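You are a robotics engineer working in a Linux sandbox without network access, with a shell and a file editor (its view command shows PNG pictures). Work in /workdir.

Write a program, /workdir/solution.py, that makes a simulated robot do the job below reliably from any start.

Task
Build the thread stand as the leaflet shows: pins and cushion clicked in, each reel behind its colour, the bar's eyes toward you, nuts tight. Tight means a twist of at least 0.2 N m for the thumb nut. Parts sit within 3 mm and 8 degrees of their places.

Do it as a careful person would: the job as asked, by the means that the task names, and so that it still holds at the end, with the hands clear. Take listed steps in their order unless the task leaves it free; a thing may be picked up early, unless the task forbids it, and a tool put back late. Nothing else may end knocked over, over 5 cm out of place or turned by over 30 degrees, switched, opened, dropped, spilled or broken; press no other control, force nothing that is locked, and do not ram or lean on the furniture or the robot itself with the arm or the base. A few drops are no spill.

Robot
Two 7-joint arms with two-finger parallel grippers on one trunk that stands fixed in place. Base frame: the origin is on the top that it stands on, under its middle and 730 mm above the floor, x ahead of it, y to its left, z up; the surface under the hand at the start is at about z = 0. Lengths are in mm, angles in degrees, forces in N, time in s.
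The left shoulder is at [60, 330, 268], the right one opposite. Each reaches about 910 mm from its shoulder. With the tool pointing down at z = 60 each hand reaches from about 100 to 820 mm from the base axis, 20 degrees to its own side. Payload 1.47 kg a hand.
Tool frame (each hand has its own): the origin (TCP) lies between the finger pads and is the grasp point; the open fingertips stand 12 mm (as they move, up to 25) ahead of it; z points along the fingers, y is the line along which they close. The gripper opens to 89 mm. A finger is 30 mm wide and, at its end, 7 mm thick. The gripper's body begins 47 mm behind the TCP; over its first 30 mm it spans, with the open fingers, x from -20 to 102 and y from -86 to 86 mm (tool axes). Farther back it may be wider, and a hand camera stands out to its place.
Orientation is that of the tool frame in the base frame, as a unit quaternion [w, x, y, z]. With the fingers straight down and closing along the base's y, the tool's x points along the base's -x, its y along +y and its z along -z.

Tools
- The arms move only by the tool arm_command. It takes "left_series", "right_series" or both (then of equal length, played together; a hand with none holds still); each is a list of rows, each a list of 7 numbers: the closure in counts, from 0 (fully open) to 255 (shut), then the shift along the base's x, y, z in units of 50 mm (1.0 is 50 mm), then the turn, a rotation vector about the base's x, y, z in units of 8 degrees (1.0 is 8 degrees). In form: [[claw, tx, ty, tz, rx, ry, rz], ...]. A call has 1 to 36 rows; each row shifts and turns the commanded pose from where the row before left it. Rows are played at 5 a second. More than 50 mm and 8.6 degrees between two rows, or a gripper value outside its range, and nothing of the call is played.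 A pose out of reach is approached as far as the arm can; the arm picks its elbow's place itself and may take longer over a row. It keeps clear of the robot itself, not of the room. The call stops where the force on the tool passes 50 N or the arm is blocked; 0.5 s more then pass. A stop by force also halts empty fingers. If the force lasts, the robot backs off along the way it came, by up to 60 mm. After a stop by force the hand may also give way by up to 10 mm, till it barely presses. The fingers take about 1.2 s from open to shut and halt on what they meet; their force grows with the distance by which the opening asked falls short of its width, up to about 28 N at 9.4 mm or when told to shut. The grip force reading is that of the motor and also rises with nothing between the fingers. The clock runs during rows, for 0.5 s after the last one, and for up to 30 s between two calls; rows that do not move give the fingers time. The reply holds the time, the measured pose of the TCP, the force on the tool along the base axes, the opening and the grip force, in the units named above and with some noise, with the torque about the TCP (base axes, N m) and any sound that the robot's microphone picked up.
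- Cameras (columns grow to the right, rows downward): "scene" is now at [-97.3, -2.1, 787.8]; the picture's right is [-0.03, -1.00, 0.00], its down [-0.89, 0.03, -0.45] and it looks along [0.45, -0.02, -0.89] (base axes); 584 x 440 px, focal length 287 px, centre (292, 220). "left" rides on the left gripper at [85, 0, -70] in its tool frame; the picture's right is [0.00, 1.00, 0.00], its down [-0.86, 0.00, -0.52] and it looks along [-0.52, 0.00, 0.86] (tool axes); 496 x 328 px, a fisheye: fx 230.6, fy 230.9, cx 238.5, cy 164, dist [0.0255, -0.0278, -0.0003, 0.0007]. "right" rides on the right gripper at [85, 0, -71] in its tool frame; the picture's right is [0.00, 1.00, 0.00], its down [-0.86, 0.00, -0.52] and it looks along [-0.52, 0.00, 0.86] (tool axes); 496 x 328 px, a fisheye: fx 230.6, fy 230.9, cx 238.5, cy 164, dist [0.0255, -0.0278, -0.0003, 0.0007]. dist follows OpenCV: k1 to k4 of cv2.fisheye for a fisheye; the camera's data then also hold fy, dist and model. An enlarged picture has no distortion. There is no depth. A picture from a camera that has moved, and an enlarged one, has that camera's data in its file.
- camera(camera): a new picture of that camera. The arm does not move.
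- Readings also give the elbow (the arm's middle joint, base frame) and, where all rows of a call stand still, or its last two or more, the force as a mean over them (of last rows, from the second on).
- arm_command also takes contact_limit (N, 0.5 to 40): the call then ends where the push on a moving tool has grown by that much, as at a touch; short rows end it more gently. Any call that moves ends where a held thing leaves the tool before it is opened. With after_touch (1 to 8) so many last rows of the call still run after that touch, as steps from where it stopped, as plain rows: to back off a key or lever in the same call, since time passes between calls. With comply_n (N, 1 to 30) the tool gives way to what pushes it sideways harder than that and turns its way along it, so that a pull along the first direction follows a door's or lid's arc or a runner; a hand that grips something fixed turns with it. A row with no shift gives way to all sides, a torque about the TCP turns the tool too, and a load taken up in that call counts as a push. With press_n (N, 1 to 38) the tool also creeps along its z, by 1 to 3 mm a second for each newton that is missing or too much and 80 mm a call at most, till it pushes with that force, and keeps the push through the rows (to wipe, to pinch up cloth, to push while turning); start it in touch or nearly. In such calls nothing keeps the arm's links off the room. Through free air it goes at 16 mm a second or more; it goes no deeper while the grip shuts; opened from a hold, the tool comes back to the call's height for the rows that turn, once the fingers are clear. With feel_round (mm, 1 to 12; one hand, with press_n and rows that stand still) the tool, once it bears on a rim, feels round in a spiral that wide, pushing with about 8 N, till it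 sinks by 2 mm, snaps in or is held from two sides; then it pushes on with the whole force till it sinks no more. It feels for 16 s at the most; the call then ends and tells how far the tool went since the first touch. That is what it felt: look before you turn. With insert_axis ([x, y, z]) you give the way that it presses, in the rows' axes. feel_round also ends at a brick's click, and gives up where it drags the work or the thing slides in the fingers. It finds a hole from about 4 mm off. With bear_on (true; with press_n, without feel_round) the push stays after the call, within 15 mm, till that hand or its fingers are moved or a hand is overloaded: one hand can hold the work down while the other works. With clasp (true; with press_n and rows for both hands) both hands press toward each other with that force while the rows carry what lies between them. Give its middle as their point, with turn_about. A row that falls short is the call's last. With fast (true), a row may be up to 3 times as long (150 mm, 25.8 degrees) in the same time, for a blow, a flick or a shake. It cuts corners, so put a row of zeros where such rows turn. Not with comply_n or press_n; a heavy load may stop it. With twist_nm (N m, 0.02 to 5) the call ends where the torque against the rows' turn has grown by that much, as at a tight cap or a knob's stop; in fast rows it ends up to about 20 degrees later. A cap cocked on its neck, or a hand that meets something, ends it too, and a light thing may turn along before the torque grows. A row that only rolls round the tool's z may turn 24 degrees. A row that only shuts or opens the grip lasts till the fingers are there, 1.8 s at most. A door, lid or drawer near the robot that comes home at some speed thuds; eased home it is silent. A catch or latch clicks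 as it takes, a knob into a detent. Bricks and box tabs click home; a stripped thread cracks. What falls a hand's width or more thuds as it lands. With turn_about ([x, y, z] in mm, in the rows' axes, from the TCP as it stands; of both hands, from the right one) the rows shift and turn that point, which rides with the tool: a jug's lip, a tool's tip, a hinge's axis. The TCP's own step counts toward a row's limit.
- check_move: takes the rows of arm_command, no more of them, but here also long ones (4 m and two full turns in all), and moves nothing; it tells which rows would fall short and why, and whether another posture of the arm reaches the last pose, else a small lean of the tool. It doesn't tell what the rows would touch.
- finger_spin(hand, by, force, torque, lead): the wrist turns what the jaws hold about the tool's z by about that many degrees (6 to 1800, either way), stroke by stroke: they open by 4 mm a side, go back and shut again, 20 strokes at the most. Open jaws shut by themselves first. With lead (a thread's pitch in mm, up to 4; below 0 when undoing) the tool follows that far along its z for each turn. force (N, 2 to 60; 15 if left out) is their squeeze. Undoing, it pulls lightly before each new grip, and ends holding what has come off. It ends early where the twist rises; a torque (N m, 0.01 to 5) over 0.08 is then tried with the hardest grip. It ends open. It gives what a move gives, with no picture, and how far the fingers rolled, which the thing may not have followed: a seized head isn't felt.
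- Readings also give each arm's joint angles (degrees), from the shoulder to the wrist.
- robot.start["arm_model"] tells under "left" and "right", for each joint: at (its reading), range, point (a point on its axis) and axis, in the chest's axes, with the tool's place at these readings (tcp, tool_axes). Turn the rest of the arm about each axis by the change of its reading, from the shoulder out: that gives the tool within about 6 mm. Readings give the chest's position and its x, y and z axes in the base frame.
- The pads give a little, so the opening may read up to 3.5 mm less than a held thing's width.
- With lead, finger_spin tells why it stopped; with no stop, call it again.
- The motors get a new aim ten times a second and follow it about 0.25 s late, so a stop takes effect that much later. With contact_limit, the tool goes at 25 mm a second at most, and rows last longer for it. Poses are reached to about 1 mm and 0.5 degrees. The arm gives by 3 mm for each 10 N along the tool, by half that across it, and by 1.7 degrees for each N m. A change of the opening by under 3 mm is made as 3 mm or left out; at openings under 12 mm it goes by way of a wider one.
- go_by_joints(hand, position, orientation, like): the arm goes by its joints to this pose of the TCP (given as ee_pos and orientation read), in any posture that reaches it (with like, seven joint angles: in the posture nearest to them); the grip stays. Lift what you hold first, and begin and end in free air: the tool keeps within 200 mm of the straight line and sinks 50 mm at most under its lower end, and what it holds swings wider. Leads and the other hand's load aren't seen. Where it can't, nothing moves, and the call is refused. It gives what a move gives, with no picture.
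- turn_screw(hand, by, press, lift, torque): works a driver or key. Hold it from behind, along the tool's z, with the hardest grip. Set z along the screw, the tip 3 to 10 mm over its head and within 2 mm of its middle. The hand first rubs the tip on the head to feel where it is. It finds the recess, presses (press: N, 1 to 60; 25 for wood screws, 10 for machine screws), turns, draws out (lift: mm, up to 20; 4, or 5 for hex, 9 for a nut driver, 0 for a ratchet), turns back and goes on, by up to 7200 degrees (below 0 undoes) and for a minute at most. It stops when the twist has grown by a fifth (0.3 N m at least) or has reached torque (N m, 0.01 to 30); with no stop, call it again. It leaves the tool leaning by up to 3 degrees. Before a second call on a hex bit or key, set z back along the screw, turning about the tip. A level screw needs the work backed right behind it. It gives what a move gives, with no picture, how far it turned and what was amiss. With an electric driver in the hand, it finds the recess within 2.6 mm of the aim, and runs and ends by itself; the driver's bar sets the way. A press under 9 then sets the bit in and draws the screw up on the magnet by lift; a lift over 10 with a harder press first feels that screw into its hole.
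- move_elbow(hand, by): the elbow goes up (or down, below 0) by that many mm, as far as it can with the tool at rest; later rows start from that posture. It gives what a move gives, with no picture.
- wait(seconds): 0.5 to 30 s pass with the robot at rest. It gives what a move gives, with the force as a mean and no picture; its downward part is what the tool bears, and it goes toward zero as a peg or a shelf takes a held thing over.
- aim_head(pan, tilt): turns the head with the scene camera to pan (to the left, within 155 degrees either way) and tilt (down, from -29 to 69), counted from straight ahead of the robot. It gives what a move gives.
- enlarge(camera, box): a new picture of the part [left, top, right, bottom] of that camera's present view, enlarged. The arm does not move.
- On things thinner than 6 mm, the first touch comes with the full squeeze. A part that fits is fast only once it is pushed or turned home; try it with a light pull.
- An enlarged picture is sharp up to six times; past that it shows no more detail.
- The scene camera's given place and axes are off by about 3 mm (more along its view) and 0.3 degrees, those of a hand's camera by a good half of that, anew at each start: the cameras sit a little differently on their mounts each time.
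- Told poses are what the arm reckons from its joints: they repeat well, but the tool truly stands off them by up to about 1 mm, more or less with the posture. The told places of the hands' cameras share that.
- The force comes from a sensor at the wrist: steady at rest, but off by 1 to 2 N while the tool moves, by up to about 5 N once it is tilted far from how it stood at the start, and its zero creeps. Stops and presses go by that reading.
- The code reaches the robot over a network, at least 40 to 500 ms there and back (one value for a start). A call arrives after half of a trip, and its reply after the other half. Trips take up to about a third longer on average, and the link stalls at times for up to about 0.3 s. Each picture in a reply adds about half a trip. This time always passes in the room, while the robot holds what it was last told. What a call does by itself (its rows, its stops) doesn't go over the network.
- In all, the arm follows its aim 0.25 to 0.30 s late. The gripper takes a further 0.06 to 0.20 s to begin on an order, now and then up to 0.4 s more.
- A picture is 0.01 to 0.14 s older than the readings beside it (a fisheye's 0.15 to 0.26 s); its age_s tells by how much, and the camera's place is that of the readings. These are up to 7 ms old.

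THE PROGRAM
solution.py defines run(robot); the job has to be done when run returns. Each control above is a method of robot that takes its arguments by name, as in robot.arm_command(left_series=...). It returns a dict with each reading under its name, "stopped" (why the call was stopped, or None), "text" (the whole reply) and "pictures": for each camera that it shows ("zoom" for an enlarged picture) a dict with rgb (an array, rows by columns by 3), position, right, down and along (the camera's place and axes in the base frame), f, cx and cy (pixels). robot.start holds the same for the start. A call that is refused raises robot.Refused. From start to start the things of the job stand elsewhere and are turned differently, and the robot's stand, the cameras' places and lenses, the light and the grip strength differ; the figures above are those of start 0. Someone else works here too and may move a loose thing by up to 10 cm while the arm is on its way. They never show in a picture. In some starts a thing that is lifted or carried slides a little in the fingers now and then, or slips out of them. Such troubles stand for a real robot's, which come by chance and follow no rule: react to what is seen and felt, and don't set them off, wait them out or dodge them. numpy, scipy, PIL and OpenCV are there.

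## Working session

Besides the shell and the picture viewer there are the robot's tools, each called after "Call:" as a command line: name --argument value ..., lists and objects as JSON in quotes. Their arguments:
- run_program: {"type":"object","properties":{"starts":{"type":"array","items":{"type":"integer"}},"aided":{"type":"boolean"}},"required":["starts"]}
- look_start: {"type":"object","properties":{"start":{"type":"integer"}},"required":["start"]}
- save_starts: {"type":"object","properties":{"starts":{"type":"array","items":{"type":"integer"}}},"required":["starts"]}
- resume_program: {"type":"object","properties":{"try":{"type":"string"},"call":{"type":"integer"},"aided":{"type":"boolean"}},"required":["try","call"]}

Start 0 reads:
time_s: 0.0
left_ee_pos: [386.8, 59.9, 306.7]
left_orientation: [0.0, 0.0, 1.0, -0.001]
left_contact_force: [0.0, 0.0, 0.0]
left_moment: [0.0, 0.0, 0.0]
left_finger_gap: 88.7
left_grip_force: 0.0
left_joint angles: [35.7, -10.9, 3.4, 115.6, 0.8, 75.1, -141.1]
left_elbow: [55.2, 330.2, 566.0]
right_ee_pos: [356.2, -295.3, 343.9]
right_orientation: [0.002, 0.0, 1.0, 0.0]
right_contact_force: [0.0, 0.0, 0.0]
right_moment: [0.0, 0.0, 0.0]
right_finger_gap: 88.7
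right_grip_force: 0.2
right_joint angles: [71.7, -52.5, -38.4, 126.9, -29.9, 97.4, -138.4]
right_elbow: [26.0, -537.1, 479.0]
chest position: [0.0, -0.0, 268.1]
chest axes: [[1.0, 0.0, 0.0], [0.0, 1.0, 0.0], [0.0, 0.0, 1.0]]
head pan, tilt: [-1.9, 63.4]
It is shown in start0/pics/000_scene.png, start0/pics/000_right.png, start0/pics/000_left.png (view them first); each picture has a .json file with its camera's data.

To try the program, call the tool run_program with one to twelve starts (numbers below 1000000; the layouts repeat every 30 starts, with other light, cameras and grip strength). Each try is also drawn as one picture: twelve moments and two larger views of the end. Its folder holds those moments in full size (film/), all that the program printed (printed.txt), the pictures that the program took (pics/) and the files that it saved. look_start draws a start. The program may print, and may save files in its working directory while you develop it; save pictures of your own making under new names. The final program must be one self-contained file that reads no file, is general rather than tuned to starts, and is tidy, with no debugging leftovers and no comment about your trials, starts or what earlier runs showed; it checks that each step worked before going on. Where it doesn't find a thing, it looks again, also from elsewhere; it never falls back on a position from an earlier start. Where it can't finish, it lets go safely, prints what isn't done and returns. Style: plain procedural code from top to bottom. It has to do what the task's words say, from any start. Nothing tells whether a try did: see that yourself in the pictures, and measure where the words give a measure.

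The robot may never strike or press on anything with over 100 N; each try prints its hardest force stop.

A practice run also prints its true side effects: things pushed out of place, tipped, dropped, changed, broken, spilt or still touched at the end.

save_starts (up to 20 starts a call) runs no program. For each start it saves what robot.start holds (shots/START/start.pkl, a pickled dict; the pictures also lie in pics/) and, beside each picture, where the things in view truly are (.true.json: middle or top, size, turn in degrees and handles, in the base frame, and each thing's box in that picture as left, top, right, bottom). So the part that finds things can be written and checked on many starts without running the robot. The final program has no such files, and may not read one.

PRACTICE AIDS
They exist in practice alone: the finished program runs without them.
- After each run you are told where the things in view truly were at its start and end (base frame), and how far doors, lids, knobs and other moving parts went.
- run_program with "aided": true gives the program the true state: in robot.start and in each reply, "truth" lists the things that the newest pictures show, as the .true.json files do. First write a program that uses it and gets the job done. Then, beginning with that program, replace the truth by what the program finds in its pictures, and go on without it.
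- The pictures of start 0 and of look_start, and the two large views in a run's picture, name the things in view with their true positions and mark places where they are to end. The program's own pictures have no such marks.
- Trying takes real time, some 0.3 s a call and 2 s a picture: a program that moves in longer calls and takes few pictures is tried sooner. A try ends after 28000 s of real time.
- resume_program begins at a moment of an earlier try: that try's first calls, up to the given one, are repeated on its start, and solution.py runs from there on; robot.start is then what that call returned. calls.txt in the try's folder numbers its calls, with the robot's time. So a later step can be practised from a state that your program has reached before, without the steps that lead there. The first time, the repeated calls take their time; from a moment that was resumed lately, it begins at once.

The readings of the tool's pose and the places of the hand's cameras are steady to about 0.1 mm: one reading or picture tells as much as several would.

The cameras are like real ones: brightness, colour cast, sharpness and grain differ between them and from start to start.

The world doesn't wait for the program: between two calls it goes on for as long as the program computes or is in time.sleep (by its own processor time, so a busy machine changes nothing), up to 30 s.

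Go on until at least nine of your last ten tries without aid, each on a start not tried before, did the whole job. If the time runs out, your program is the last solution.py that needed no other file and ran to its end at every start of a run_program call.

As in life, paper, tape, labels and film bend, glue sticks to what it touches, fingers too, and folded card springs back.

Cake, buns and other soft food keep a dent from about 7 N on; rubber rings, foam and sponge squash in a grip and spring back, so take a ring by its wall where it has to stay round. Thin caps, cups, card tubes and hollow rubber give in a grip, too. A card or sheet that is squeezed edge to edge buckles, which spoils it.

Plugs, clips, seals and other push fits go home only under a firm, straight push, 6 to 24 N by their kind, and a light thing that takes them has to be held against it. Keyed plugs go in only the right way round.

```bash
cd /workdir; ls -laR . | head -50; cat start0/pics/*.json; nproc; free -g; python3 -c "import cv2,scipy,numpy,sys;print(cv2.__version__,scipy.__version__,numpy.__version__,sys.version)"; pip list 2>/dev/null
```

```text
.:
total 16
drwxr-xr-x  4 agent agent 4096 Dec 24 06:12 .
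drwxr-xr-x 22 root  root  4096 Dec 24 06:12 ..
drwxr-xr-x  2 agent agent 4096 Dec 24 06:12 pics
drwxr-xr-x  3 agent agent 4096 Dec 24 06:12 start0

./pics:
total 8
drwxr-xr-x 2 agent agent 4096 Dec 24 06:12 .
drwxr-xr-x 4 agent agent 4096 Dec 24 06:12 ..

./start0:
total 12
drwxr-xr-x 3 agent agent 4096 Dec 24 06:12 .
drwxr-xr-x 4 agent agent 4096 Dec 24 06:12 ..
drwxr-xr-x 2 agent agent 4096 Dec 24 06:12 pics

./start0/pics:
total 816
drwxr-xr-x 2 agent agent   4096 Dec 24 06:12 .
drwxr-xr-x 3 agent agent   4096 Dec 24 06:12 ..
-rw-r--r-- 1 agent agent    270 Jan  1  1970 000_left.json
-rw-r--r-- 1 agent agent 231211 Jan  1  1970 000_left.png
-rw-r--r-- 1 agent agent    267 Jan  1  1970 000_right.json
-rw-r--r-- 1 agent agent 233984 Jan  1  1970 000_right.png
-rw-r--r-- 1 agent agent    194 Jan  1  1970 000_scene.json
-rw-r--r-- 1 agent agent 341639 Jan  1  1970 000_scene.png
{"position": [301.2, 59.9, 376.7], "right": [-0.0009, 1.0, -0.0037], "down": [0.8558, 0.0027, 0.5174], "along": [0.5174, -0.0027, -0.8558], "f": 230.6, "cx": 238.5, "cy": 164.0, "fy": 230.9, "dist": [0.0255, -0.0278, -0.0003, 0.0007], "model": "fisheye", "age_s": 0.201}{"position": [270.6, -295.4, 414.6], "right": [-0.0018, 1.0, -0.0006], "down": [0.8542, 0.0018, 0.52], "along": [0.52, 0.0004, -0.8542], "f": 230.6, "cx": 238.5, "cy": 164.0, "fy": 230.9, "dist": [0.0255, -0.0278, -0.0003, 0.0007], "model": "fisheye", "age_s": 0.178}{"position": [-97.3, -2.1, 787.8], "right": [-0.0339, -0.9994, 0.0], "down": [-0.8934, 0.0303, -0.4481], "along": [0.4479, -0.0152, -0.894], "f": 287.2, "cx": 292.0, "cy": 220.0, "age_s": 0.044}2
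               total        used        free      shared  buff/cache   available
Mem:               3           0           3           0           0           3
Swap:              0           0           0
4.12.0 1.16.1 2.3.5 3.13.15 (main, Aug  5 2026, 12:25:43) [GCC 15.3.0]
```

View /workdir/start0/pics/000_scene.png

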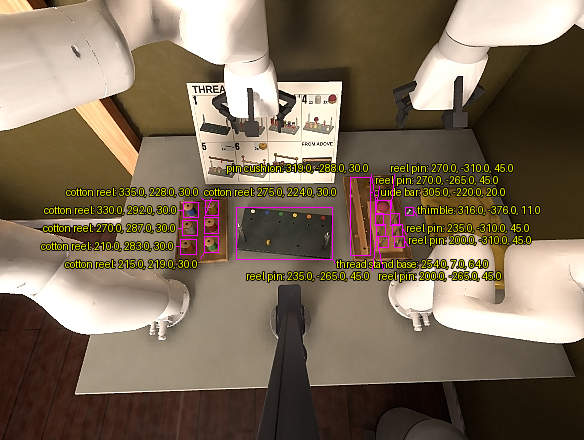

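View /workdir/start0/pics/000_left.png

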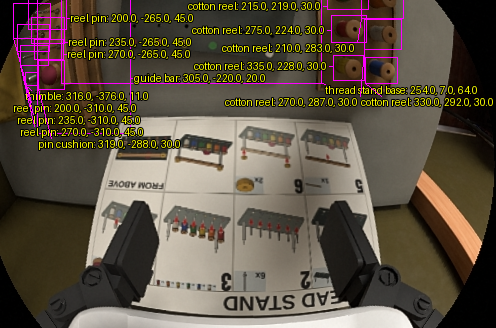

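View /workdir/start0/pics/000_right.png

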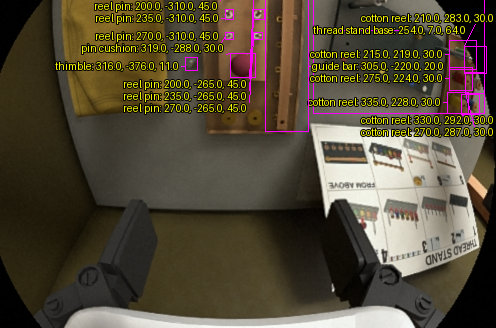

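Call:
save_starts --starts '[0,1,2,3,4,5,6,7,8,9,10,11,12,13,14,15,16,17,18,19]'

```text
shots/0: start.pkl, pics/000_scene.true.json, pics/000_right.true.json, pics/000_left.true.json
shots/1: start.pkl, pics/000_scene.true.json, pics/000_right.true.json, pics/000_left.true.json
shots/2: start.pkl, pics/000_scene.true.json, pics/000_right.true.json, pics/000_left.true.json
shots/3: start.pkl, pics/000_scene.true.json, pics/000_right.true.json, pics/000_left.true.json
shots/4: start.pkl, pics/000_scene.true.json, pics/000_right.true.json, pics/000_left.true.json
shots/5: start.pkl, pics/000_scene.true.json, pics/000_right.true.json, pics/000_left.true.json
shots/6: start.pkl, pics/000_scene.true.json, pics/000_right.true.json, pics/000_left.true.json
shots/7: start.pkl, pics/000_scene.true.json, pics/000_right.true.json, pics/000_left.true.json
shots/8: start.pkl, pics/000_scene.true.json, pics/000_right.true.json, pics/000_left.true.json
shots/9: start.pkl, pics/000_scene.true.json, pics/000_right.true.json, pics/000_left.true.json
shots/10: start.pkl, pics/000_scene.true.json, pics/000_right.true.json, pics/000_left.true.json
shots/11: start.pkl, pics/000_scene.true.json, pics/000_right.true.json, pics/000_left.true.json
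shots/12: start.pkl, pics/000_scene.true.json, pics/000_right.true.json, pics/000_left.true.json
shots/13: start.pkl, pics/000_scene.true.json, pics/000_right.true.json, pics/000_left.true.json
shots/14: start.pkl, pics/000_scene.true.json, pics/000_right.true.json, pics/000_left.true.json
shots/15: start.pkl, pics/000_scene.true.json, pics/000_right.true.json, pics/000_left.true.json
shots/16: start.pkl, pics/000_scene.true.json, pics/000_right.true.json, pics/000_left.true.json
shots/17: start.pkl, pics/000_scene.true.json, pics/000_right.true.json, pics/000_left.true.json
shots/18: start.pkl, pics/000_scene.true.json, pics/000_right.true.json, pics/000_left.true.json
shots/19: start.pkl, pics/000_scene.true.json, pics/000_right.true.json, pics/000_left.true.json
```

Call:
look_start --start 1

```text
time_s: 0.0
left_ee_pos: [461.8, -29.5, 290.6]
left_orientation: [0.0, 0.0, 1.0, 0.0]
left_contact_force: [0.0, 0.0, 0.0]
left_moment: [0.0, 0.0, 0.0]
left_finger_gap: 88.8
left_grip_force: 0.2
left_joint angles: [54.0, 12.2, -13.8, 91.8, 3.0, 76.3, -140.3]
left_elbow: [136.0, 246.9, 544.1]
right_ee_pos: [432.2, -473.4, 305.1]
right_orientation: [-0.001, 0.0, 1.0, -0.001]
right_contact_force: [0.0, 0.0, 0.0]
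right_moment: [0.0, 0.0, 0.0]
right_finger_gap: 88.8
right_grip_force: 0.1
right_joint angles: [-65.1, -20.3, 37.5, 120.1, 12.4, 76.6, 147.8]
right_elbow: [62.0, -260.1, 557.2]
chest position: [-0.0, -0.0, 268.1]
chest axes: [[1.0, 0.0, 0.0], [0.0, 1.0, 0.0], [0.0, 0.0, 1.0]]
head pan, tilt: [-4.3, 61.4]
pictures: runs/002_start1/pics/000_scene.png, runs/002_start1/pics/000_right.png, runs/002_start1/pics/000_left.png
```

Call:
save_starts --starts '[20,21,22,23,24,25,26,27,28,29]'

```text
shots/20: start.pkl, pics/000_scene.true.json, pics/000_right.true.json, pics/000_left.true.json
shots/21: start.pkl, pics/000_scene.true.json, pics/000_right.true.json, pics/000_left.true.json
shots/22: start.pkl, pics/000_scene.true.json, pics/000_right.true.json, pics/000_left.true.json
shots/23: start.pkl, pics/000_scene.true.json, pics/000_right.true.json, pics/000_left.true.json
shots/24: start.pkl, pics/000_scene.true.json, pics/000_right.true.json, pics/000_left.true.json
shots/25: start.pkl, pics/000_scene.true.json, pics/000_right.true.json, pics/000_left.true.json
shots/26: start.pkl, pics/000_scene.true.json, pics/000_right.true.json, pics/000_left.true.json
shots/27: start.pkl, pics/000_scene.true.json, pics/000_right.true.json, pics/000_left.true.json
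shots/28: start.pkl, pics/000_scene.true.json, pics/000_right.true.json, pics/000_left.true.json
shots/29: start.pkl, pics/000_scene.true.json, pics/000_right.true.json, pics/000_left.true.json
```

```bash
cd /workdir; cat shots/0/pics/000_scene.true.json; echo; python3 -c "
import pickle
s=pickle.load(open('shots/0/start.pkl','rb'))
for k,v in s.items():
    if k=='pictures':
        for c,p in v.items(): print(c,{a:(b if a!='rgb' else b.shape) for a,b in p.items()})
    else: print(k,':',v)
"
```

```text
{"time_s": 0.0, "things": [{"name": "thread stand base", "centre": [254.0, 7.0, 64.0], "size": [270.0, 136.0, 127.0], "yaw": 82.0, "tilt": 0, "foot_top_z": [0.0, 127.0], "box": [236, 207, 332, 259]}, {"name": "cotton reel", "centre": [275.0, 224.0, 30.0], "size": [29.0, 29.0, 48.0], "yaw": 4.0, "tilt": 0, "foot_top_z": [6.0, 54.0], "box": [204, 217, 218, 233]}, {"name": "cotton reel", "centre": [210.0, 283.0, 30.0], "size": [29.0, 29.0, 48.0], "yaw": 4.0, "tilt": 0, "foot_top_z": [6.0, 54.0], "box": [180, 239, 196, 254]}, {"name": "cotton reel", "centre": [335.0, 228.0, 30.0], "size": [29.0, 29.0, 48.0], "yaw": 4.0, "tilt": 0, "foot_top_z": [6.0, 54.0], "box": [205, 200, 218, 215]}, {"name": "cotton reel", "centre": [215.0, 219.0, 30.0], "size": [29.0, 29.0, 48.0], "yaw": 4.0, "tilt": 0, "foot_top_z": [6.0, 54.0], "box": [204, 236, 218, 252]}, {"name": "cotton reel", "centre": [330.0, 292.0, 30.0], "size": [29.0, 29.0, 48.0], "yaw": 4.0, "tilt": 0, "foot_top_z": [6.0, 54.0], "box": [183, 202, 198, 217]}, {"name": "cotton reel", "centre": [270.0, 287.0, 30.0], "size": [29.0, 29.0, 48.0], "yaw": 4.0, "tilt": 0, "foot_top_z": [6.0, 54.0], "box": [182, 220, 197, 235]}, {"name": "thimble", "centre": [316.0, -376.0, 11.0], "size": [18.0, 18.0, 22.0], "yaw": 131.0, "tilt":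 0, "foot_top_z": [0.0, 22.0], "box": [405, 207, 413, 215]}, {"name": "guide bar", "centre": [305.0, -220.0, 20.0], "size": [260.0, 26.0, 12.0], "yaw": 0.0, "tilt": 0, "foot_top_z": [14.0, 26.0], "box": [350, 177, 370, 255]}, {"name": "reel pin", "centre": [200.0, -265.0, 45.0], "size": [12.0, 12.0, 74.0], "yaw": 0.0, "tilt": 0, "foot_top_z": [8.0, 82.0], "box": [378, 236, 388, 247]}, {"name": "reel pin", "centre": [200.0, -310.0, 45.0], "size": [12.0, 12.0, 74.0], "yaw": 0.0, "tilt": 0, "foot_top_z": [8.0, 82.0], "box": [394, 236, 404, 247]}, {"name": "reel pin", "centre": [235.0, -265.0, 45.0], "size": [12.0, 12.0, 74.0], "yaw": 0.0, "tilt": 0, "foot_top_z": [8.0, 82.0], "box": [376, 224, 385, 236]}, {"name": "reel pin", "centre": [235.0, -310.0, 45.0], "size": [12.0, 12.0, 74.0], "yaw": 0.0, "tilt": 0, "foot_top_z": [8.0, 82.0], "box": [392, 224, 402, 236]}, {"name": "reel pin", "centre": [270.0, -265.0, 45.0], "size": [12.0, 12.0, 74.0], "yaw": 0.0, "tilt": 0, "foot_top_z": [8.0, 82.0], "box": [375, 213, 383, 225]}, {"name": "reel pin", "centre": [270.0, -310.0, 45.0], "size": [12.0, 12.0, 74.0], "yaw": 0.0, "tilt": 0, "foot_top_z": [8.0, 82.0], "box": [390, 213, 399, 225]}, {"name": "pin cushion", "centre": [319.0, -288.0, 30.0], "size": [40.0, 40.0, 44.0], "yaw": 0.0, "tilt": 0, "foot_top_z": [8.0, 52.0], "box": [375, 200, 390, 214]}]}
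stopped : None
text : time_s: 0.0
left_ee_pos: [386.8, 59.9, 306.7]
left_orientation: [0.0, 0.0, 1.0, -0.001]
left_contact_force: [0.0, 0.0, 0.0]
left_moment: [0.0, 0.0, 0.0]
left_finger_gap: 88.7
left_grip_force: 0.0
left_joint angles: [35.7, -10.9, 3.4, 115.6, 0.8, 75.1, -141.1]
left_elbow: [55.2, 330.2, 566.0]
right_ee_pos: [356.2, -295.3, 343.9]
right_orientation: [0.002, 0.0, 1.0, 0.0]
right_contact_force: [0.0, 0.0, 0.0]
right_moment: [0.0, 0.0, 0.0]
right_finger_gap: 88.7
right_grip_force: 0.2
right_joint angles: [71.7, -52.5, -38.4, 126.9, -29.9, 97.4, -138.4]
right_elbow: [26.0, -537.1, 479.0]
chest position: [0.0, -0.0, 268.1]
chest axes: [[1.0, 0.0, 0.0], [0.0, 1.0, 0.0], [0.0, 0.0, 1.0]]
head pan, tilt: [-1.9, 63.4]
time_s : 0.0
left_ee_pos : [386.8, 59.9, 306.7]
left_orientation : [0.0, 0.0, 1.0, -0.001]
left_contact_force : [0.0, 0.0, 0.0]
left_moment : [0.0, 0.0, 0.0]
left_finger_gap : 88.7
left_grip_force : 0.0
left_joint angles : [35.7, -10.9, 3.4, 115.6, 0.8, 75.1, -141.1]
left_elbow : [55.2, 330.2, 566.0]
right_ee_pos : [356.2, -295.3, 343.9]
right_orientation : [0.002, 0.0, 1.0, 0.0]
right_contact_force : [0.0, 0.0, 0.0]
right_moment : [0.0, 0.0, 0.0]
right_finger_gap : 88.7
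right_grip_force : 0.2
right_joint angles : [71.7, -52.5, -38.4, 126.9, -29.9, 97.4, -138.4]
right_elbow : [26.0, -537.1, 479.0]
chest position : [0.0, -0.0, 268.1]
chest axes : [[1.0, 0.0, 0.0], [0.0, 1.0, 0.0], [0.0, 0.0, 1.0]]
head pan, tilt : [-1.9, 63.4]
scene {'position': array([-97.3,  -2.1, 787.8]), 'right': array([-0.0339, -0.9994,  0.    ]), 'down': array([-0.8934,  0.0303, -0.4481]), 'along': array([ 0.4479, -0.0152, -0.894 ]), 'f': 287.2, 'cx': 292.0, 'cy': 220.0, 'age_s': 0.044, 'rgb': (440, 584, 3)}
right {'position': array([ 270.6, -295.4,  414.6]), 'right': array([-1.8e-03,  1.0e+00, -6.0e-04]), 'down': array([0.8542, 0.0018, 0.52  ]), 'along': array([ 5.200e-01,  4.000e-04, -8.542e-01]), 'f': 230.6, 'cx': 238.5, 'cy': 164.0, 'fy': 230.9, 'dist': array([ 0.0255, -0.0278, -0.0003,  0.0007]), 'model': 'fisheye', 'age_s': 0.178, 'rgb': (328, 496, 3)}
left {'position': array([301.2,  59.9, 376.7]), 'right': array([-9.0e-04,  1.0e+00, -3.7e-03]), 'down': array([0.8558, 0.0027, 0.5174]), 'along': array([ 0.5174, -0.0027, -0.8558]), 'f': 230.6, 'cx': 238.5, 'cy': 164.0, 'fy': 230.9, 'dist': array([ 0.0255, -0.0278, -0.0003,  0.0007]), 'model': 'fisheye', 'age_s': 0.201, 'rgb': (328, 496, 3)}
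arm_model : {'left': {'at': [35.75, -10.85, 3.44, 115.58, 0.76, 75.12, -141.09], 'range': [[-175.0, 175.0], [-116.0, 118.0], [-175.0, 175.0], [-3.0, 181.0], [-175.0, 175.0], [-95.0, 178.0], [-175.0, 175.0]], 'point': [[60.0, 330.0, 0.0], [60.0, 330.0, 0.0], [15.2, 362.2, 287.8], [55.1, 329.6, 297.7], [327.5, 108.3, 285.4], [327.5, 108.3, 285.4], [386.7, 60.3, 188.6]], 'axis': [[0.0, 0.0, -1.0], [0.5842, 0.8116, 0.0], [0.1528, -0.11, -0.9821], [0.631, 0.7757, 0.0113], [-0.752, 0.608, 0.2546], [0.6284, 0.7779, -0.0015], [-0.0009, 0.0026, 1.0]], 'slides': [False, False, False, False, False, False, False], 'tcp': [386.8, 59.9, 38.8], 'tool_axes': [[-1.0, 0.0003, -0.0009], [0.0003, 1.0, -0.0026], [0.0009, -0.0026, -1.0]]}, 'right': {'at': [71.73, -52.49, -38.41, 126.94, -29.93, 97.35, -138.38], 'range': [[-175.0, 175.0], [-116.0, 118.0], [-175.0, 175.0], [-3.0, 181.0], [-175.0, 175.0], [-95.0, 178.0], [-175.0, 175.0]], 'point': [[60.0, -330.0, 0.0], [60.0, -330.0, 0.0], [-12.8, -550.7, 178.4], [26.0, -537.2, 211.1], [298.7, -346.0, 322.6], [298.7, -346.0, 322.6], [355.8, -295.5, 225.8]], 'axis': [[0.0, 0.0, 1.0], [-0.9496, 0.3134, 0.0], [-0.2486, -0.7533, 0.6089], [-0.6255, 0.6048, 0.4929], [0.7405, 0.6591, 0.1309], [-0.6647, 0.7471, -0.002], [0.0035, 0.0005, -1.0]], 'slides': [False, False, False, False, False, False, False], 'tcp': [356.3, -295.4, 76.0], 'tool_axes': [[-1.0, -0.0006, -0.0035], [-0.0006, 1.0, 0.0005], [0.0035, 0.0005, -1.0]]}}
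```

View /workdir/runs/002_start1/pics/000_scene.png

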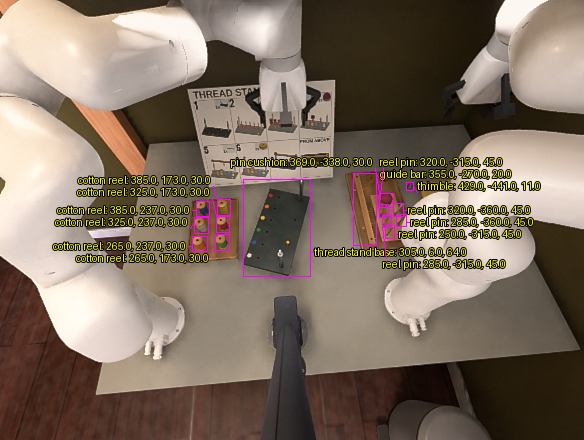

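```bash
cd /workdir; python3 -c "
import json,pickle
import numpy as np
for s in range(30):
    T={}
    for c in ['scene','left','right']:
        t=json.load(open(f'shots/{s}/pics/000_{c}.true.json'))['things']
        for x in t: T[(x['name'],tuple(x['centre']))]=x
    st=pickle.load(open(f'shots/{s}/start.pkl','rb'))
    print('==',s,'L',st['left_ee_pos'],'R',st['right_ee_pos'], 'sh',st['arm_model']['left']['point'][0],st['chest position'])
    import collections
    d=collections.defaultdict(list)
    for x in T.values(): d[x['name']].append(x)
    for n,l in d.items():
        print('  ',n,len(l),np.mean([x['centre'] for x in l],0).round(),l[0]['size'],l[0]['yaw'], end=';')
    print()
"
python3 -c "
import cv2,numpy as np,pickle
ims=[pickle.load(open(f'/workdir/shots/{s}/start.pkl','rb'))['pictures']['scene']['rgb'][40:340,100:500,::-1] for s in range(30)]
for k in range(2):
    cv2.imwrite(f'/workdir/pics/m{k}.png',np.vstack([np.hstack([ims[min(29,k*16+r*4+c)] for c in range(4)]) for r in range(4)]))
"
```

```text
== 0 L [386.8, 59.9, 306.7] R [356.2, -295.3, 343.9] sh [60.0, 330.0, 0.0] [0.0, -0.0, 268.1]
   thread stand base 1 [254.   7.  64.] [270.0, 136.0, 127.0] 82.0;   cotton reel 6 [272. 256.  30.] [29.0, 29.0, 48.0] 4.0;   thimble 1 [ 316. -376.   11.] [18.0, 18.0, 22.0] 131.0;   guide bar 1 [ 305. -220.   20.] [260.0, 26.0, 12.0] 0.0;   reel pin 6 [ 235. -288.   45.] [12.0, 12.0, 74.0] 0.0;   pin cushion 1 [ 319. -288.   30.] [40.0, 40.0, 44.0] 0.0;
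== 1 L [461.8, -29.5, 290.6] R [432.2, -473.4, 305.1] sh [60.0, 330.0, 0.0] [-0.0, -0.0, 268.1]
   thread stand base 1 [305.   6.  64.] [270.0, 136.0, 127.0] 161.0;   cotton reel 6 [325. 205.  30.] [29.0, 29.0, 48.0] 0.0;   thimble 1 [ 429. -441.   11.] [18.0, 18.0, 22.0] 116.0;   guide bar 1 [ 355. -270.   20.] [260.0, 26.0, 12.0] 0.0;   reel pin 6 [ 285. -338.   45.] [12.0, 12.0, 74.0] 0.0;   pin cushion 1 [ 369. -338.   30.] [40.0, 40.0, 44.0] 0.0;
== 2 L [391.6, 8.6, 335.7] R [475.5, -400.6, 284.6] sh [60.0, 330.0, 0.0] [0.1, -0.1, 268.1]
   thread stand base 1 [355. -73.  64.] [270.0, 136.0, 127.0] 174.0;   cotton reel 6 [375. 205.  30.] [29.0, 29.0, 48.0] 0.0;   thimble 1 [ 446. -450.   11.] [18.0, 18.0, 22.0] -20.0;   guide bar 1 [ 405. -270.   20.] [260.0, 26.0, 12.0] 0.0;   reel pin 6 [ 335. -338.   45.] [12.0, 12.0, 74.0] 0.0;   pin cushion 1 [ 419. -338.   30.] [40.0, 40.0, 44.0] 0.0;
== 3 L [368.2, 132.4, 329.4] R [358.2, -158.3, 349.4] sh [60.0, 330.0, 0.0] [-0.1, 0.1, 268.0]
   thread stand base 1 [353.  80.  64.] [270.0, 136.0, 127.0] -11.0;   cotton reel 6 [366. 308.  30.] [29.0, 29.0, 48.0] 2.0;   thimble 1 [ 383. -320.   11.] [18.0, 18.0, 22.0] 65.0;   guide bar 1 [ 405. -170.   20.] [260.0, 26.0, 12.0] 0.0;   reel pin 6 [ 335. -238.   45.] [12.0, 12.0, 74.0] 0.0;   pin cushion 1 [ 419. -238.   30.] [40.0, 40.0, 44.0] 0.0;
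== 4 L [544.8, -14.0, 246.0] R [396.4, -497.1, 245.4] sh [60.0, 330.0, 0.0] [-0.1, 0.1, 268.1]
   thread stand base 1 [296. -31.  64.] [270.0, 136.0, 127.0] -175.0;   cotton reel 6 [325. 205.  30.] [29.0, 29.0, 48.0] 0.0;   thimble 1 [ 316. -418.   11.] [18.0, 18.0, 22.0] -161.0;   guide bar 1 [ 355. -270.   20.] [260.0, 26.0, 12.0] 0.0;   reel pin 6 [ 285. -338.   45.] [12.0, 12.0, 74.0] 0.0;   pin cushion 1 [ 369. -338.   30.] [40.0, 40.0, 44.0] 0.0;
== 5 L [385.6, 69.4, 333.4] R [367.0, -281.9, 343.1] sh [60.0, 330.0, 0.0] [-0.0, -0.0, 268.1]
   thread stand base 1 [362.  -4.  64.] [270.0, 136.0, 127.0] -103.0;   cotton reel 6 [375. 255.  30.] [29.0, 29.0, 48.0] 0.0;   thimble 1 [ 328. -397.   11.] [18.0, 18.0, 22.0] 3.0;   guide bar 1 [ 405. -220.   20.] [260.0, 26.0, 12.0] 0.0;   reel pin 6 [ 335. -288.   45.] [12.0, 12.0, 74.0] 0.0;   pin cushion 1 [ 419. -288.   30.] [40.0, 40.0, 44.0] 0.0;
== 6 L [384.2, 74.4, 296.8] R [355.1, -296.9, 322.3] sh [60.0, 330.0, 0.0] [0.1, -0.0, 268.1]
   thread stand base 1 [332.  -5.  64.] [270.0, 136.0, 127.0] -174.0;   cotton reel 6 [375. 255.  30.] [29.0, 29.0, 48.0] 0.0;   thimble 1 [ 485. -397.   11.] [18.0, 18.0, 22.0] -98.0;   guide bar 1 [ 405. -220.   20.] [260.0, 26.0, 12.0] 0.0;   reel pin 6 [ 335. -288.   45.] [12.0, 12.0, 74.0] 0.0;   pin cushion 1 [ 419. -288.   30.] [40.0, 40.0, 44.0] 0.0;
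== 7 L [549.7, 17.3, 260.1] R [396.4, -358.2, 328.5] sh [60.0, 330.0, 0.0] [-0.1, 0.3, 268.1]
   thread stand base 1 [269.   9.  64.] [270.0, 136.0, 127.0] 86.0;   cotton reel 6 [275. 255.  30.] [29.0, 29.0, 48.0] 0.0;   thimble 1 [ 364. -340.   17.] [18.0, 18.0, 22.0] 13.0;   guide bar 1 [ 305. -220.   20.] [260.0, 26.0, 12.0] 0.0;   reel pin 6 [ 235. -288.   45.] [12.0, 12.0, 74.0] 0.0;   pin cushion 1 [ 319. -288.   30.] [40.0, 40.0, 44.0] 0.0;
== 8 L [462.6, -8.7, 297.3] R [420.8, -500.1, 303.1] sh [60.0, 330.0, 0.0] [-0.0, -0.1, 268.1]
   thread stand base 1 [ 338. -121.   64.] [270.0, 136.0, 127.0] 0.0;   cotton reel 6 [375. 205.  30.] [29.0, 29.0, 48.0] 0.0;   thimble 1 [ 472. -447.   11.] [18.0, 18.0, 22.0] 43.0;   guide bar 1 [ 405. -270.   20.] [260.0, 26.0, 12.0] 0.0;   reel pin 6 [ 335. -338.   45.] [12.0, 12.0, 74.0] 0.0;   pin cushion 1 [ 419. -338.   30.] [40.0, 40.0, 44.0] 0.0;
== 9 L [352.0, 172.4, 327.9] R [362.0, -149.2, 344.4] sh [60.0, 330.0, 0.0] [-0.3, -0.2, 267.8]
   thread stand base 1 [338. 119.  64.] [270.0, 136.0, 127.0] -23.0;   cotton reel 6 [375. 355.  30.] [29.0, 29.0, 48.0] 0.0;   thimble 1 [ 423. -296.   11.] [18.0, 18.0, 22.0] 154.0;   guide bar 1 [ 405. -120.   20.] [260.0, 26.0, 12.0] 0.0;   reel pin 6 [ 335. -188.   45.] [12.0, 12.0, 74.0] 0.0;   pin cushion 1 [ 419. -188.   30.] [40.0, 40.0, 44.0] 0.0;
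== 10 L [462.4, 23.5, 276.4] R [440.9, -425.5, 296.6] sh [60.0, 330.0, 0.0] [0.0, 0.1, 267.9]
   thread stand base 1 [328. -57.  64.] [270.0, 136.0, 127.0] -16.0;   cotton reel 6 [375. 255.  30.] [29.0, 29.0, 48.0] 0.0;   thimble 1 [ 317. -394.   11.] [18.0, 18.0, 22.0] -95.0;   guide bar 1 [ 405. -220.   20.] [260.0, 26.0, 12.0] 0.0;   reel pin 6 [ 335. -288.   45.] [12.0, 12.0, 74.0] 0.0;   pin cushion 1 [ 419. -288.   30.] [40.0, 40.0, 44.0] 0.0;
== 11 L [390.4, 29.6, 314.6] R [182.4, -597.0, 295.3] sh [60.0, 330.0, 0.0] [-0.1, 0.0, 268.1]
   thread stand base 1 [276. -11.  64.] [270.0, 136.0, 127.0] -170.0;   cotton reel 6 [325. 205.  30.] [29.0, 29.0, 48.0] 0.0;   thimble 1 [ 304. -438.   11.] [18.0, 18.0, 22.0] -75.0;   guide bar 1 [ 355. -270.   20.] [260.0, 26.0, 12.0] 0.0;   reel pin 6 [ 285. -338.   45.] [12.0, 12.0, 74.0] 0.0;   pin cushion 1 [ 369. -338.   30.] [40.0, 40.0, 44.0] 0.0;
== 12 L [430.0, 170.3, 280.2] R [434.6, -158.5, 282.8] sh [60.0, 330.0, 0.0] [-0.0, -0.3, 267.9]
   thread stand base 1 [356. 138.  64.] [270.0, 136.0, 127.0] -22.0;   cotton reel 6 [375. 355.  30.] [29.0, 29.0, 48.0] 0.0;   thimble 1 [ 450. -280.    9.] [18.0, 18.0, 22.0] -178.0;   guide bar 1 [ 405. -120.   20.] [260.0, 26.0, 12.0] 0.0;   reel pin 6 [ 335. -188.   45.] [12.0, 12.0, 74.0] 0.0;   pin cushion 1 [ 419. -188.   30.] [40.0, 40.0, 44.0] 0.0;
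== 13 L [388.1, 51.8, 286.8] R [420.8, -305.3, 248.9] sh [60.0, 330.0, 0.0] [0.0, 0.0, 267.9]
   thread stand base 1 [302. -38.  64.] [270.0, 136.0, 127.0] -149.0;   cotton reel 6 [325. 255.  30.] [29.0, 29.0, 48.0] 0.0;   thimble 1 [ 435. -402.   11.] [18.0, 18.0, 22.0] -70.0;   guide bar 1 [ 355. -220.   20.] [260.0, 26.0, 12.0] 0.0;   reel pin 6 [ 285. -288.   45.] [12.0, 12.0, 74.0] 0.0;   pin cushion 1 [ 369. -288.   30.] [40.0, 40.0, 44.0] 0.0;
== 14 L [319.9, 9.4, 316.7] R [425.3, -449.6, 277.4] sh [60.0, 330.0, 0.0] [-0.1, 0.3, 267.9]
   thread stand base 1 [248.  16.  64.] [270.0, 136.0, 127.0] 160.0;   cotton reel 6 [275. 255.  30.] [29.0, 29.0, 48.0] 0.0;   thimble 1 [ 337. -405.   11.] [18.0, 18.0, 22.0] 17.0;   guide bar 1 [ 305. -220.   20.] [260.0, 26.0, 12.0] 0.0;   reel pin 6 [ 235. -288.   45.] [12.0, 12.0, 74.0] 0.0;   pin cushion 1 [ 319. -288.   30.] [40.0, 40.0, 44.0] 0.0;
== 15 L [319.9, 8.3, 328.9] R [488.2, -352.0, 285.8] sh [60.0, 330.0, 0.0] [0.1, -0.1, 267.9]
   thread stand base 1 [283.  -3.  64.] [270.0, 136.0, 127.0] 94.0;   cotton reel 6 [275. 255.  30.] [29.0, 29.0, 48.0] 0.0;   thimble 1 [ 324. -401.   11.] [18.0, 18.0, 22.0] 119.0;   guide bar 1 [ 305. -220.   20.] [260.0, 26.0, 12.0] 0.0;   reel pin 6 [ 235. -288.   45.] [12.0, 12.0, 74.0] 0.0;   pin cushion 1 [ 319. -288.   30.] [40.0, 40.0, 44.0] 0.0;
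== 16 L [448.7, 114.8, 263.6] R [328.6, -213.0, 353.3] sh [60.0, 330.0, 0.0] [-0.1, -0.1, 267.9]
   thread stand base 1 [352.   6.  64.] [270.0, 136.0, 127.0] -98.0;   cotton reel 6 [375. 255.  30.] [29.0, 29.0, 48.0] 0.0;   thimble 1 [ 392. -391.   11.] [18.0, 18.0, 22.0] 108.0;   guide bar 1 [ 405. -220.   20.] [260.0, 26.0, 12.0] 0.0;   reel pin 6 [ 335. -288.   45.] [12.0, 12.0, 74.0] 0.0;   pin cushion 1 [ 419. -288.   30.] [40.0, 40.0, 44.0] 0.0;
== 17 L [430.6, 169.9, 259.3] R [422.2, -189.8, 308.9] sh [60.0, 330.0, 0.0] [-0.0, 0.0, 268.1]
   thread stand base 1 [330. 118.  64.] [270.0, 136.0, 127.0] 18.0;   cotton reel 6 [374. 349.  30.] [29.0, 29.0, 48.0] 5.0;   thimble 1 [ 475. -188.   17.] [18.0, 18.0, 22.0] 0.0;   guide bar 1 [ 405. -120.   20.] [260.0, 26.0, 12.0] 0.0;   reel pin 6 [ 335. -188.   45.] [12.0, 12.0, 74.0] 0.0;   pin cushion 1 [ 419. -188.   30.] [40.0, 40.0, 44.0] 0.0;
== 18 L [461.1, 35.5, 247.2] R [484.0, -344.2, 263.7] sh [60.0, 330.0, 0.0] [0.1, 0.1, 268.0]
   thread stand base 1 [417.  -3.  64.] [270.0, 136.0, 127.0] -102.0;   cotton reel 6 [375. 255.  30.] [29.0, 29.0, 48.0] 0.0;   thimble 1 [ 415. -368.   11.] [18.0, 18.0, 22.0] 135.0;   guide bar 1 [ 405. -220.   20.] [260.0, 26.0, 12.0] 0.0;   reel pin 6 [ 335. -288.   45.] [12.0, 12.0, 74.0] 0.0;   pin cushion 1 [ 419. -288.   30.] [40.0, 40.0, 44.0] 0.0;
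== 19 L [390.3, 33.9, 315.6] R [341.9, -410.0, 353.0] sh [60.0, 330.0, 0.0] [-0.1, -0.0, 267.9]
   thread stand base 1 [315.  -9.  64.] [270.0, 136.0, 127.0] 169.0;   cotton reel 6 [325. 205.  30.] [29.0, 29.0, 48.0] 0.0;   thimble 1 [ 339. -438.    9.] [18.0, 18.0, 22.0] -173.0;   guide bar 1 [ 355. -270.   20.] [260.0, 26.0, 12.0] 0.0;   reel pin 6 [ 285. -338.   45.] [12.0, 12.0, 74.0] 0.0;   pin cushion 1 [ 369. -338.   30.] [40.0, 40.0, 44.0] 0.0;
== 20 L [389.3, 41.6, 272.5] R [344.9, -352.9, 338.2] sh [60.0, 330.0, 0.0] [0.1, -0.0, 268.1]
   thread stand base 1 [251.  23.  64.] [270.0, 136.0, 127.0] 92.0;   cotton reel 6 [276. 257.  30.] [29.0, 29.0, 48.0] -4.0;   thimble 1 [ 285. -396.   11.] [18.0, 18.0, 22.0] -133.0;   guide bar 1 [ 305. -220.   20.] [260.0, 26.0, 12.0] 0.0;   reel pin 6 [ 235. -288.   45.] [12.0, 12.0, 74.0] 0.0;   pin cushion 1 [ 319. -288.   30.] [40.0, 40.0, 44.0] 0.0;
== 21 L [461.6, 30.0, 286.5] R [442.5, -497.1, 337.8] sh [60.0, 330.0, 0.0] [-0.0, 0.1, 267.8]
   thread stand base 1 [ 334. -101.   64.] [270.0, 136.0, 127.0] 163.0;   cotton reel 6 [375. 205.  30.] [29.0, 29.0, 48.0] 0.0;   thimble 1 [ 371. -448.   11.] [18.0, 18.0, 22.0] 147.0;   guide bar 1 [ 405. -270.   20.] [260.0, 26.0, 12.0] 0.0;   reel pin 6 [ 335. -338.   45.] [12.0, 12.0, 74.0] 0.0;   pin cushion 1 [ 419. -338.   30.] [40.0, 40.0, 44.0] 0.0;
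== 22 L [453.9, 92.1, 353.6] R [347.4, -305.9, 343.9] sh [60.0, 330.0, 0.0] [0.1, 0.1, 267.9]
   thread stand base 1 [346.  -6.  64.] [270.0, 136.0, 127.0] -138.0;   cotton reel 6 [375. 255.  30.] [29.0, 29.0, 48.0] 0.0;   thimble 1 [ 390. -388.   11.] [18.0, 18.0, 22.0] 19.0;   guide bar 1 [ 411. -205.   19.] [260.0, 26.0, 12.0] -10.0;   reel pin 6 [ 335. -288.   45.] [12.0, 12.0, 74.0] 0.0;   pin cushion 1 [ 419. -288.   30.] [40.0, 40.0, 44.0] 0.0;
== 23 L [459.0, -58.4, 244.4] R [438.4, -468.0, 288.3] sh [60.0, 330.0, 0.0] [-0.0, -0.1, 267.9]
   thread stand base 1 [288. -64.  64.] [270.0, 136.0, 127.0] 122.0;   cotton reel 6 [324. 208.  30.] [29.0, 29.0, 48.0] -1.0;   thimble 1 [ 271. -451.   11.] [18.0, 18.0, 22.0] -102.0;   guide bar 1 [ 355. -270.   20.] [260.0, 26.0, 12.0] 0.0;   reel pin 6 [ 285. -338.   45.] [12.0, 12.0, 74.0] 0.0;   pin cushion 1 [ 369. -338.   30.] [40.0, 40.0, 44.0] 0.0;
== 24 L [488.6, -42.1, 223.3] R [425.0, -480.0, 308.6] sh [60.0, 330.0, 0.0] [0.1, 0.2, 268.0]
   thread stand base 1 [284. -83.  64.] [270.0, 136.0, 127.0] -20.0;   cotton reel 6 [325. 205.  30.] [29.0, 29.0, 48.0] 0.0;   thimble 1 [ 364. -432.    9.] [18.0, 18.0, 22.0] 1.0;   guide bar 1 [ 355. -270.   20.] [260.0, 26.0, 12.0] 0.0;   reel pin 6 [ 285. -338.   45.] [12.0, 12.0, 74.0] 0.0;   pin cushion 1 [ 369. -338.   30.] [40.0, 40.0, 44.0] 0.0;
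== 25 L [382.0, 87.2, 294.6] R [387.8, -252.4, 278.2] sh [60.0, 330.0, 0.0] [-0.1, 0.0, 268.0]
   thread stand base 1 [336. -29.  64.] [270.0, 136.0, 127.0] -153.0;   cotton reel 6 [375. 255.  30.] [29.0, 29.0, 48.0] 0.0;   thimble 1 [ 369. -392.   11.] [18.0, 18.0, 22.0] -84.0;   guide bar 1 [ 405. -220.   20.] [260.0, 26.0, 12.0] 0.0;   reel pin 6 [ 335. -288.   45.] [12.0, 12.0, 74.0] 0.0;   pin cushion 1 [ 419. -288.   30.] [40.0, 40.0, 44.0] 0.0;
== 26 L [319.9, 18.3, 351.8] R [356.8, -294.5, 346.5] sh [60.0, 330.0, 0.0] [0.1, 0.1, 268.0]
   thread stand base 1 [343.  -3.  64.] [270.0, 136.0, 127.0] -126.0;   cotton reel 6 [375. 255.  30.] [29.0, 29.0, 48.0] 0.0;   thimble 1 [ 433. -377.   11.] [18.0, 18.0, 22.0] -152.0;   guide bar 1 [ 405. -220.   20.] [260.0, 26.0, 12.0] 0.0;   reel pin 6 [ 335. -288.   45.] [12.0, 12.0, 74.0] 0.0;   pin cushion 1 [ 419. -288.   30.] [40.0, 40.0, 44.0] 0.0;
== 27 L [391.0, -21.7, 313.9] R [185.5, -595.3, 275.8] sh [60.0, 330.0, 0.0] [-0.0, -0.0, 267.9]
   thread stand base 1 [315. -10.  64.] [270.0, 136.0, 127.0] -159.0;   cotton reel 6 [324. 202.  30.] [29.0, 29.0, 48.0] 3.0;   thimble 1 [ 426. -439.   11.] [18.0, 18.0, 22.0] 167.0;   guide bar 1 [ 355. -270.   20.] [260.0, 26.0, 12.0] 0.0;   reel pin 6 [ 285. -338.   45.] [12.0, 12.0, 74.0] 0.0;   pin cushion 1 [ 369. -338.   30.] [40.0, 40.0, 44.0] 0.0;
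== 28 L [461.1, 269.6, 260.6] R [425.3, -183.4, 310.8] sh [60.0, 330.0, 0.0] [-0.1, -0.2, 268.1]
   thread stand base 1 [364. 155.  64.] [270.0, 136.0, 127.0] 17.0;   cotton reel 6 [375. 355.  30.] [29.0, 29.0, 48.0] 0.0;   thimble 1 [ 375. -291.   11.] [18.0, 18.0, 22.0] -98.0;   guide bar 1 [ 405. -120.   20.] [260.0, 26.0, 12.0] 0.0;   reel pin 6 [ 335. -188.   45.] [12.0, 12.0, 74.0] 0.0;   pin cushion 1 [ 419. -188.   30.] [40.0, 40.0, 44.0] 0.0;
== 29 L [462.3, 6.6, 307.0] R [444.3, -461.5, 269.6] sh [60.0, 330.0, 0.0] [0.0, 0.0, 268.1]
   thread stand base 1 [324. -62.  64.] [270.0, 136.0, 127.0] 156.0;   cotton reel 6 [377. 205.  30.] [29.0, 29.0, 48.0] 0.0;   thimble 1 [ 409. -418.   11.] [18.0, 18.0, 22.0] 46.0;   guide bar 1 [ 405. -270.   20.] [260.0, 26.0, 12.0] 0.0;   reel pin 6 [ 335. -338.   45.] [12.0, 12.0, 74.0] 0.0;   pin cushion 1 [ 419. -338.   30.] [40.0, 40.0, 44.0] 0.0;
```

View /workdir/pics/m0.png

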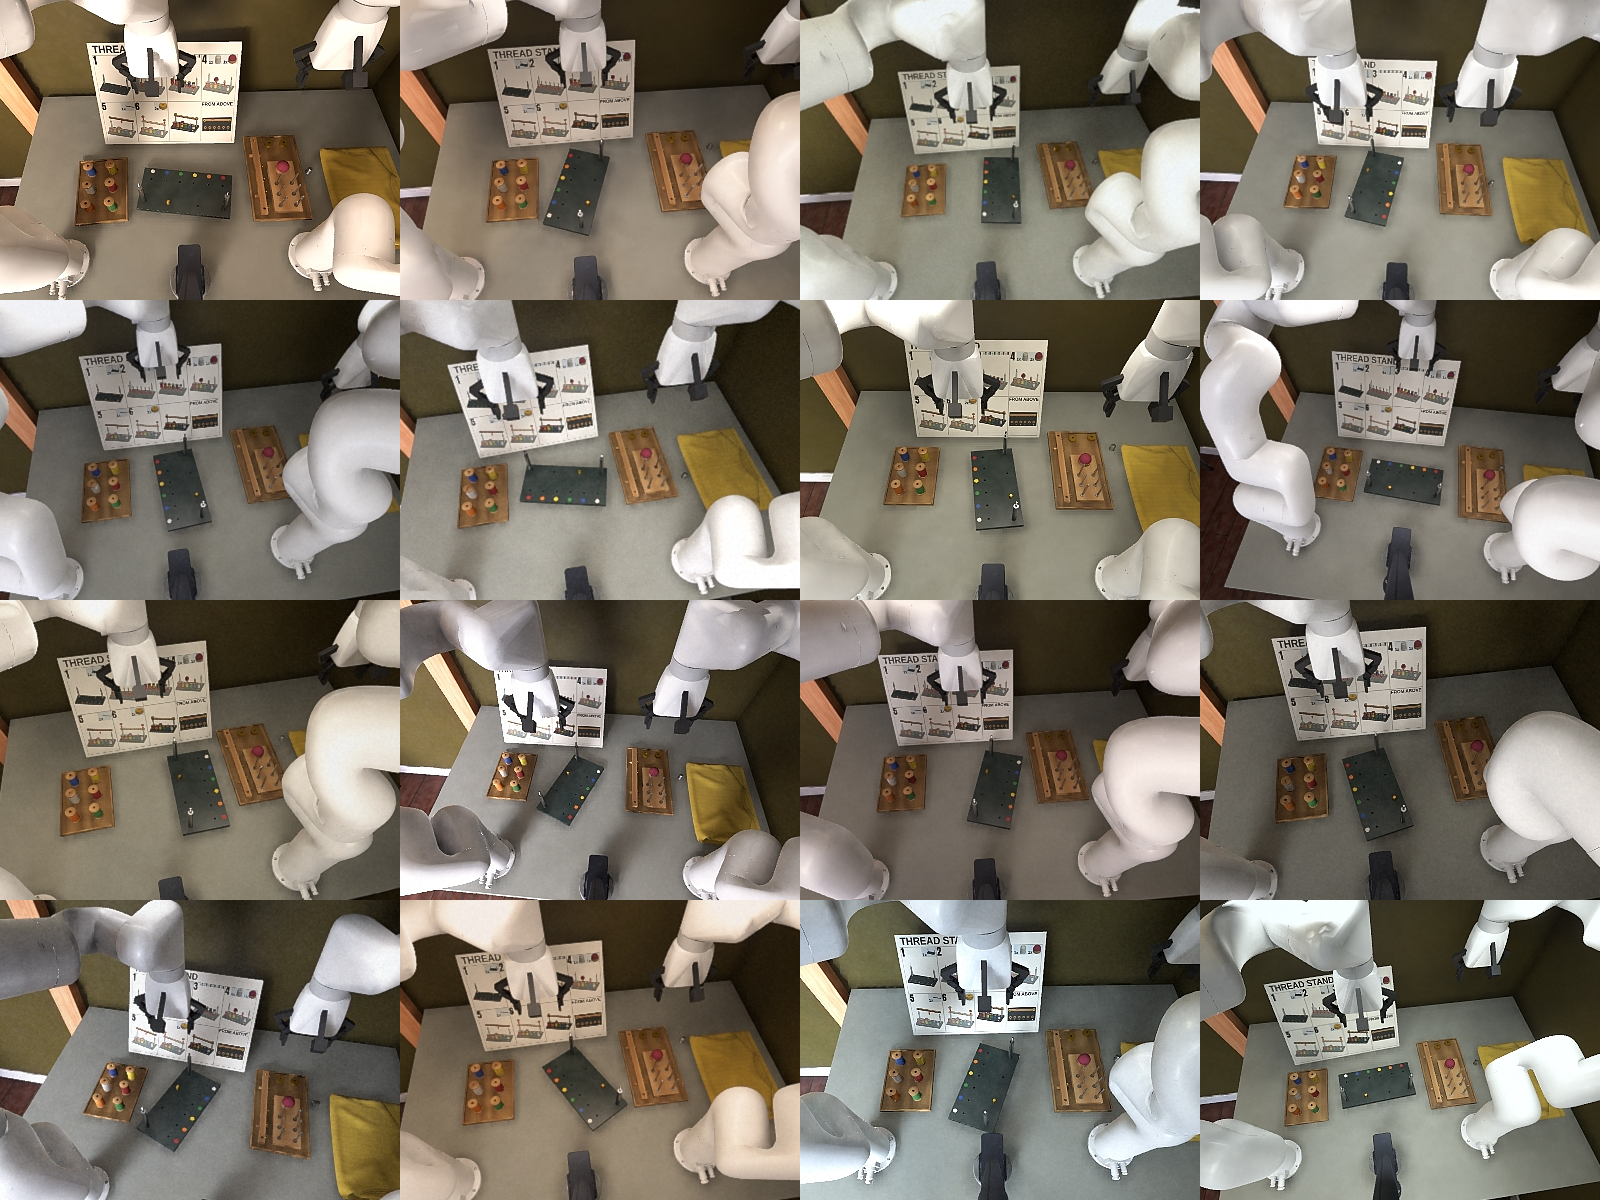

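```bash
mkdir -p /workdir/dev; cd /workdir; cat > dev/lib0.py <<'EOF'
import numpy as np, cv2, pickle
from scipy.spatial.transform import Rotation as Rot
S={}
def quat2R(q): return Rot.from_quat([q[1],q[2],q[3],q[0]]).as_matrix()
def R2quat(R):
    q=Rot.from_matrix(R).as_quat(); return [float(q[3]),float(q[0]),float(q[1]),float(q[2])]
DOWN=np.array([[-1.,0,0],[0,1,0],[0,0,-1]])
def Rz(a): return Rot.from_euler('z',a,degrees=True).as_matrix()
def Ry(a): return Rot.from_euler('y',a,degrees=True).as_matrix()
def Rx(a): return Rot.from_euler('x',a,degrees=True).as_matrix()
def init(robot):
    S['robot']=robot; S['r']=robot.start; S['claw']={'left':0,'right':0}; S['n']=0
def pose(h): return np.array(S['r'][h+'_ee_pos'],float), quat2R(S['r'][h+'_orientation'])
def show(tag,h,r=None):
    r=r or S['r']
    p,R=pose(h)
    print(tag,h,'t',r['time_s'],'p',p,'rv',Rot.from_matrix(R@DOWN.T).as_rotvec(degrees=True).round(1),'F',r[h+'_contact_force'],'M',r[h+'_moment'],'gap',r[h+'_finger_gap'],r[h+'_grip_force'],'J',r[h+'_joint angles'],'stop',r['stopped'],[l for l in r['text'].split('\n') if not l.startswith(('left_','right_','time_s','chest','head'))])
def rows_to(h,p,R=None,claw=None,step=45,n=None):
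    p0,R0=pose(h)
    if R is None: R=R0
    if claw is None: claw=S['claw'][h]
    d=np.array(p,float)-p0; w=Rot.from_matrix(R@R0.T).as_rotvec(degrees=True)
    k=n or int(max(1,np.ceil(np.linalg.norm(d)/step),np.ceil(np.linalg.norm(w)/8.0)))
    return [[claw,*(d/k/50).tolist(),*(w/k/8).tolist()] for _ in range(k)]
def cmd(h,rows,**kw):
    S['r']=S['robot'].arm_command(**{h+'_series':rows},**kw); S['claw'][h]=rows[-1][0]; return S['r']
def move(h,p,R=None,claw=None,step=45,n=None,**kw):
    return cmd(h,rows_to(h,p,R,claw,step,n),**kw)
def keep(name,pic):
    pickle.dump(pic,open(name+'.pkl','wb')); cv2.imwrite(name+'.png',pic['rgb'][:,:,::-1])
def snap(c,name):
    r=S['robot'].camera(camera=c); keep(name,r['pictures'][c]); return r
def zoom(c,box,name):
    r=S['robot'].enlarge(camera=c,box=box); keep(name,r['pictures']['zoom']); return r
EOF
cat > dev/e1.py <<'EOF'
def run(robot):
    init(robot)
    r=move('left',[380,330,320],DOWN); show('a','left'); print(r.keys(), r['pictures'].keys())
    snap('scene','s0')
    zoom('scene',[180,75,350,190],'leaf')
    for i,(x,y) in enumerate([(185,80),(260,80),(185,130),(260,130)]):
        r=zoom('scene',[x,y,x+85,y+62],f'leaf{i}')
    print({k:(v if k!='rgb' else v.shape) for k,v in r['pictures']['zoom'].items()}); print(r['text'])
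    zoom('scene',[230,190,340,272],'base')
    zoom('scene',[335,170,425,260],'tray')
    zoom('scene',[165,190,245,270],'reels')
    move('left',[400,60,260],DOWN); show('a','left')
    snap('left','l0')
    zoom('left',[100,100,250,200],'l1')
    zoom('left',[230,100,380,200],'l2')
    move('left',[400,60,260],Ry(-15)@DOWN); show('a','left')
    snap('left','l3')
    move('left',[300,0,200],Ry(25)@DOWN); show('a','left')
    snap('left','l4')
    move('right',[300,-270,200],Ry(25)@DOWN); show('a','right')
    snap('right','r4')
EOF
cat dev/lib0.py dev/e1.py > solution.py
```

```text
(no output)
```

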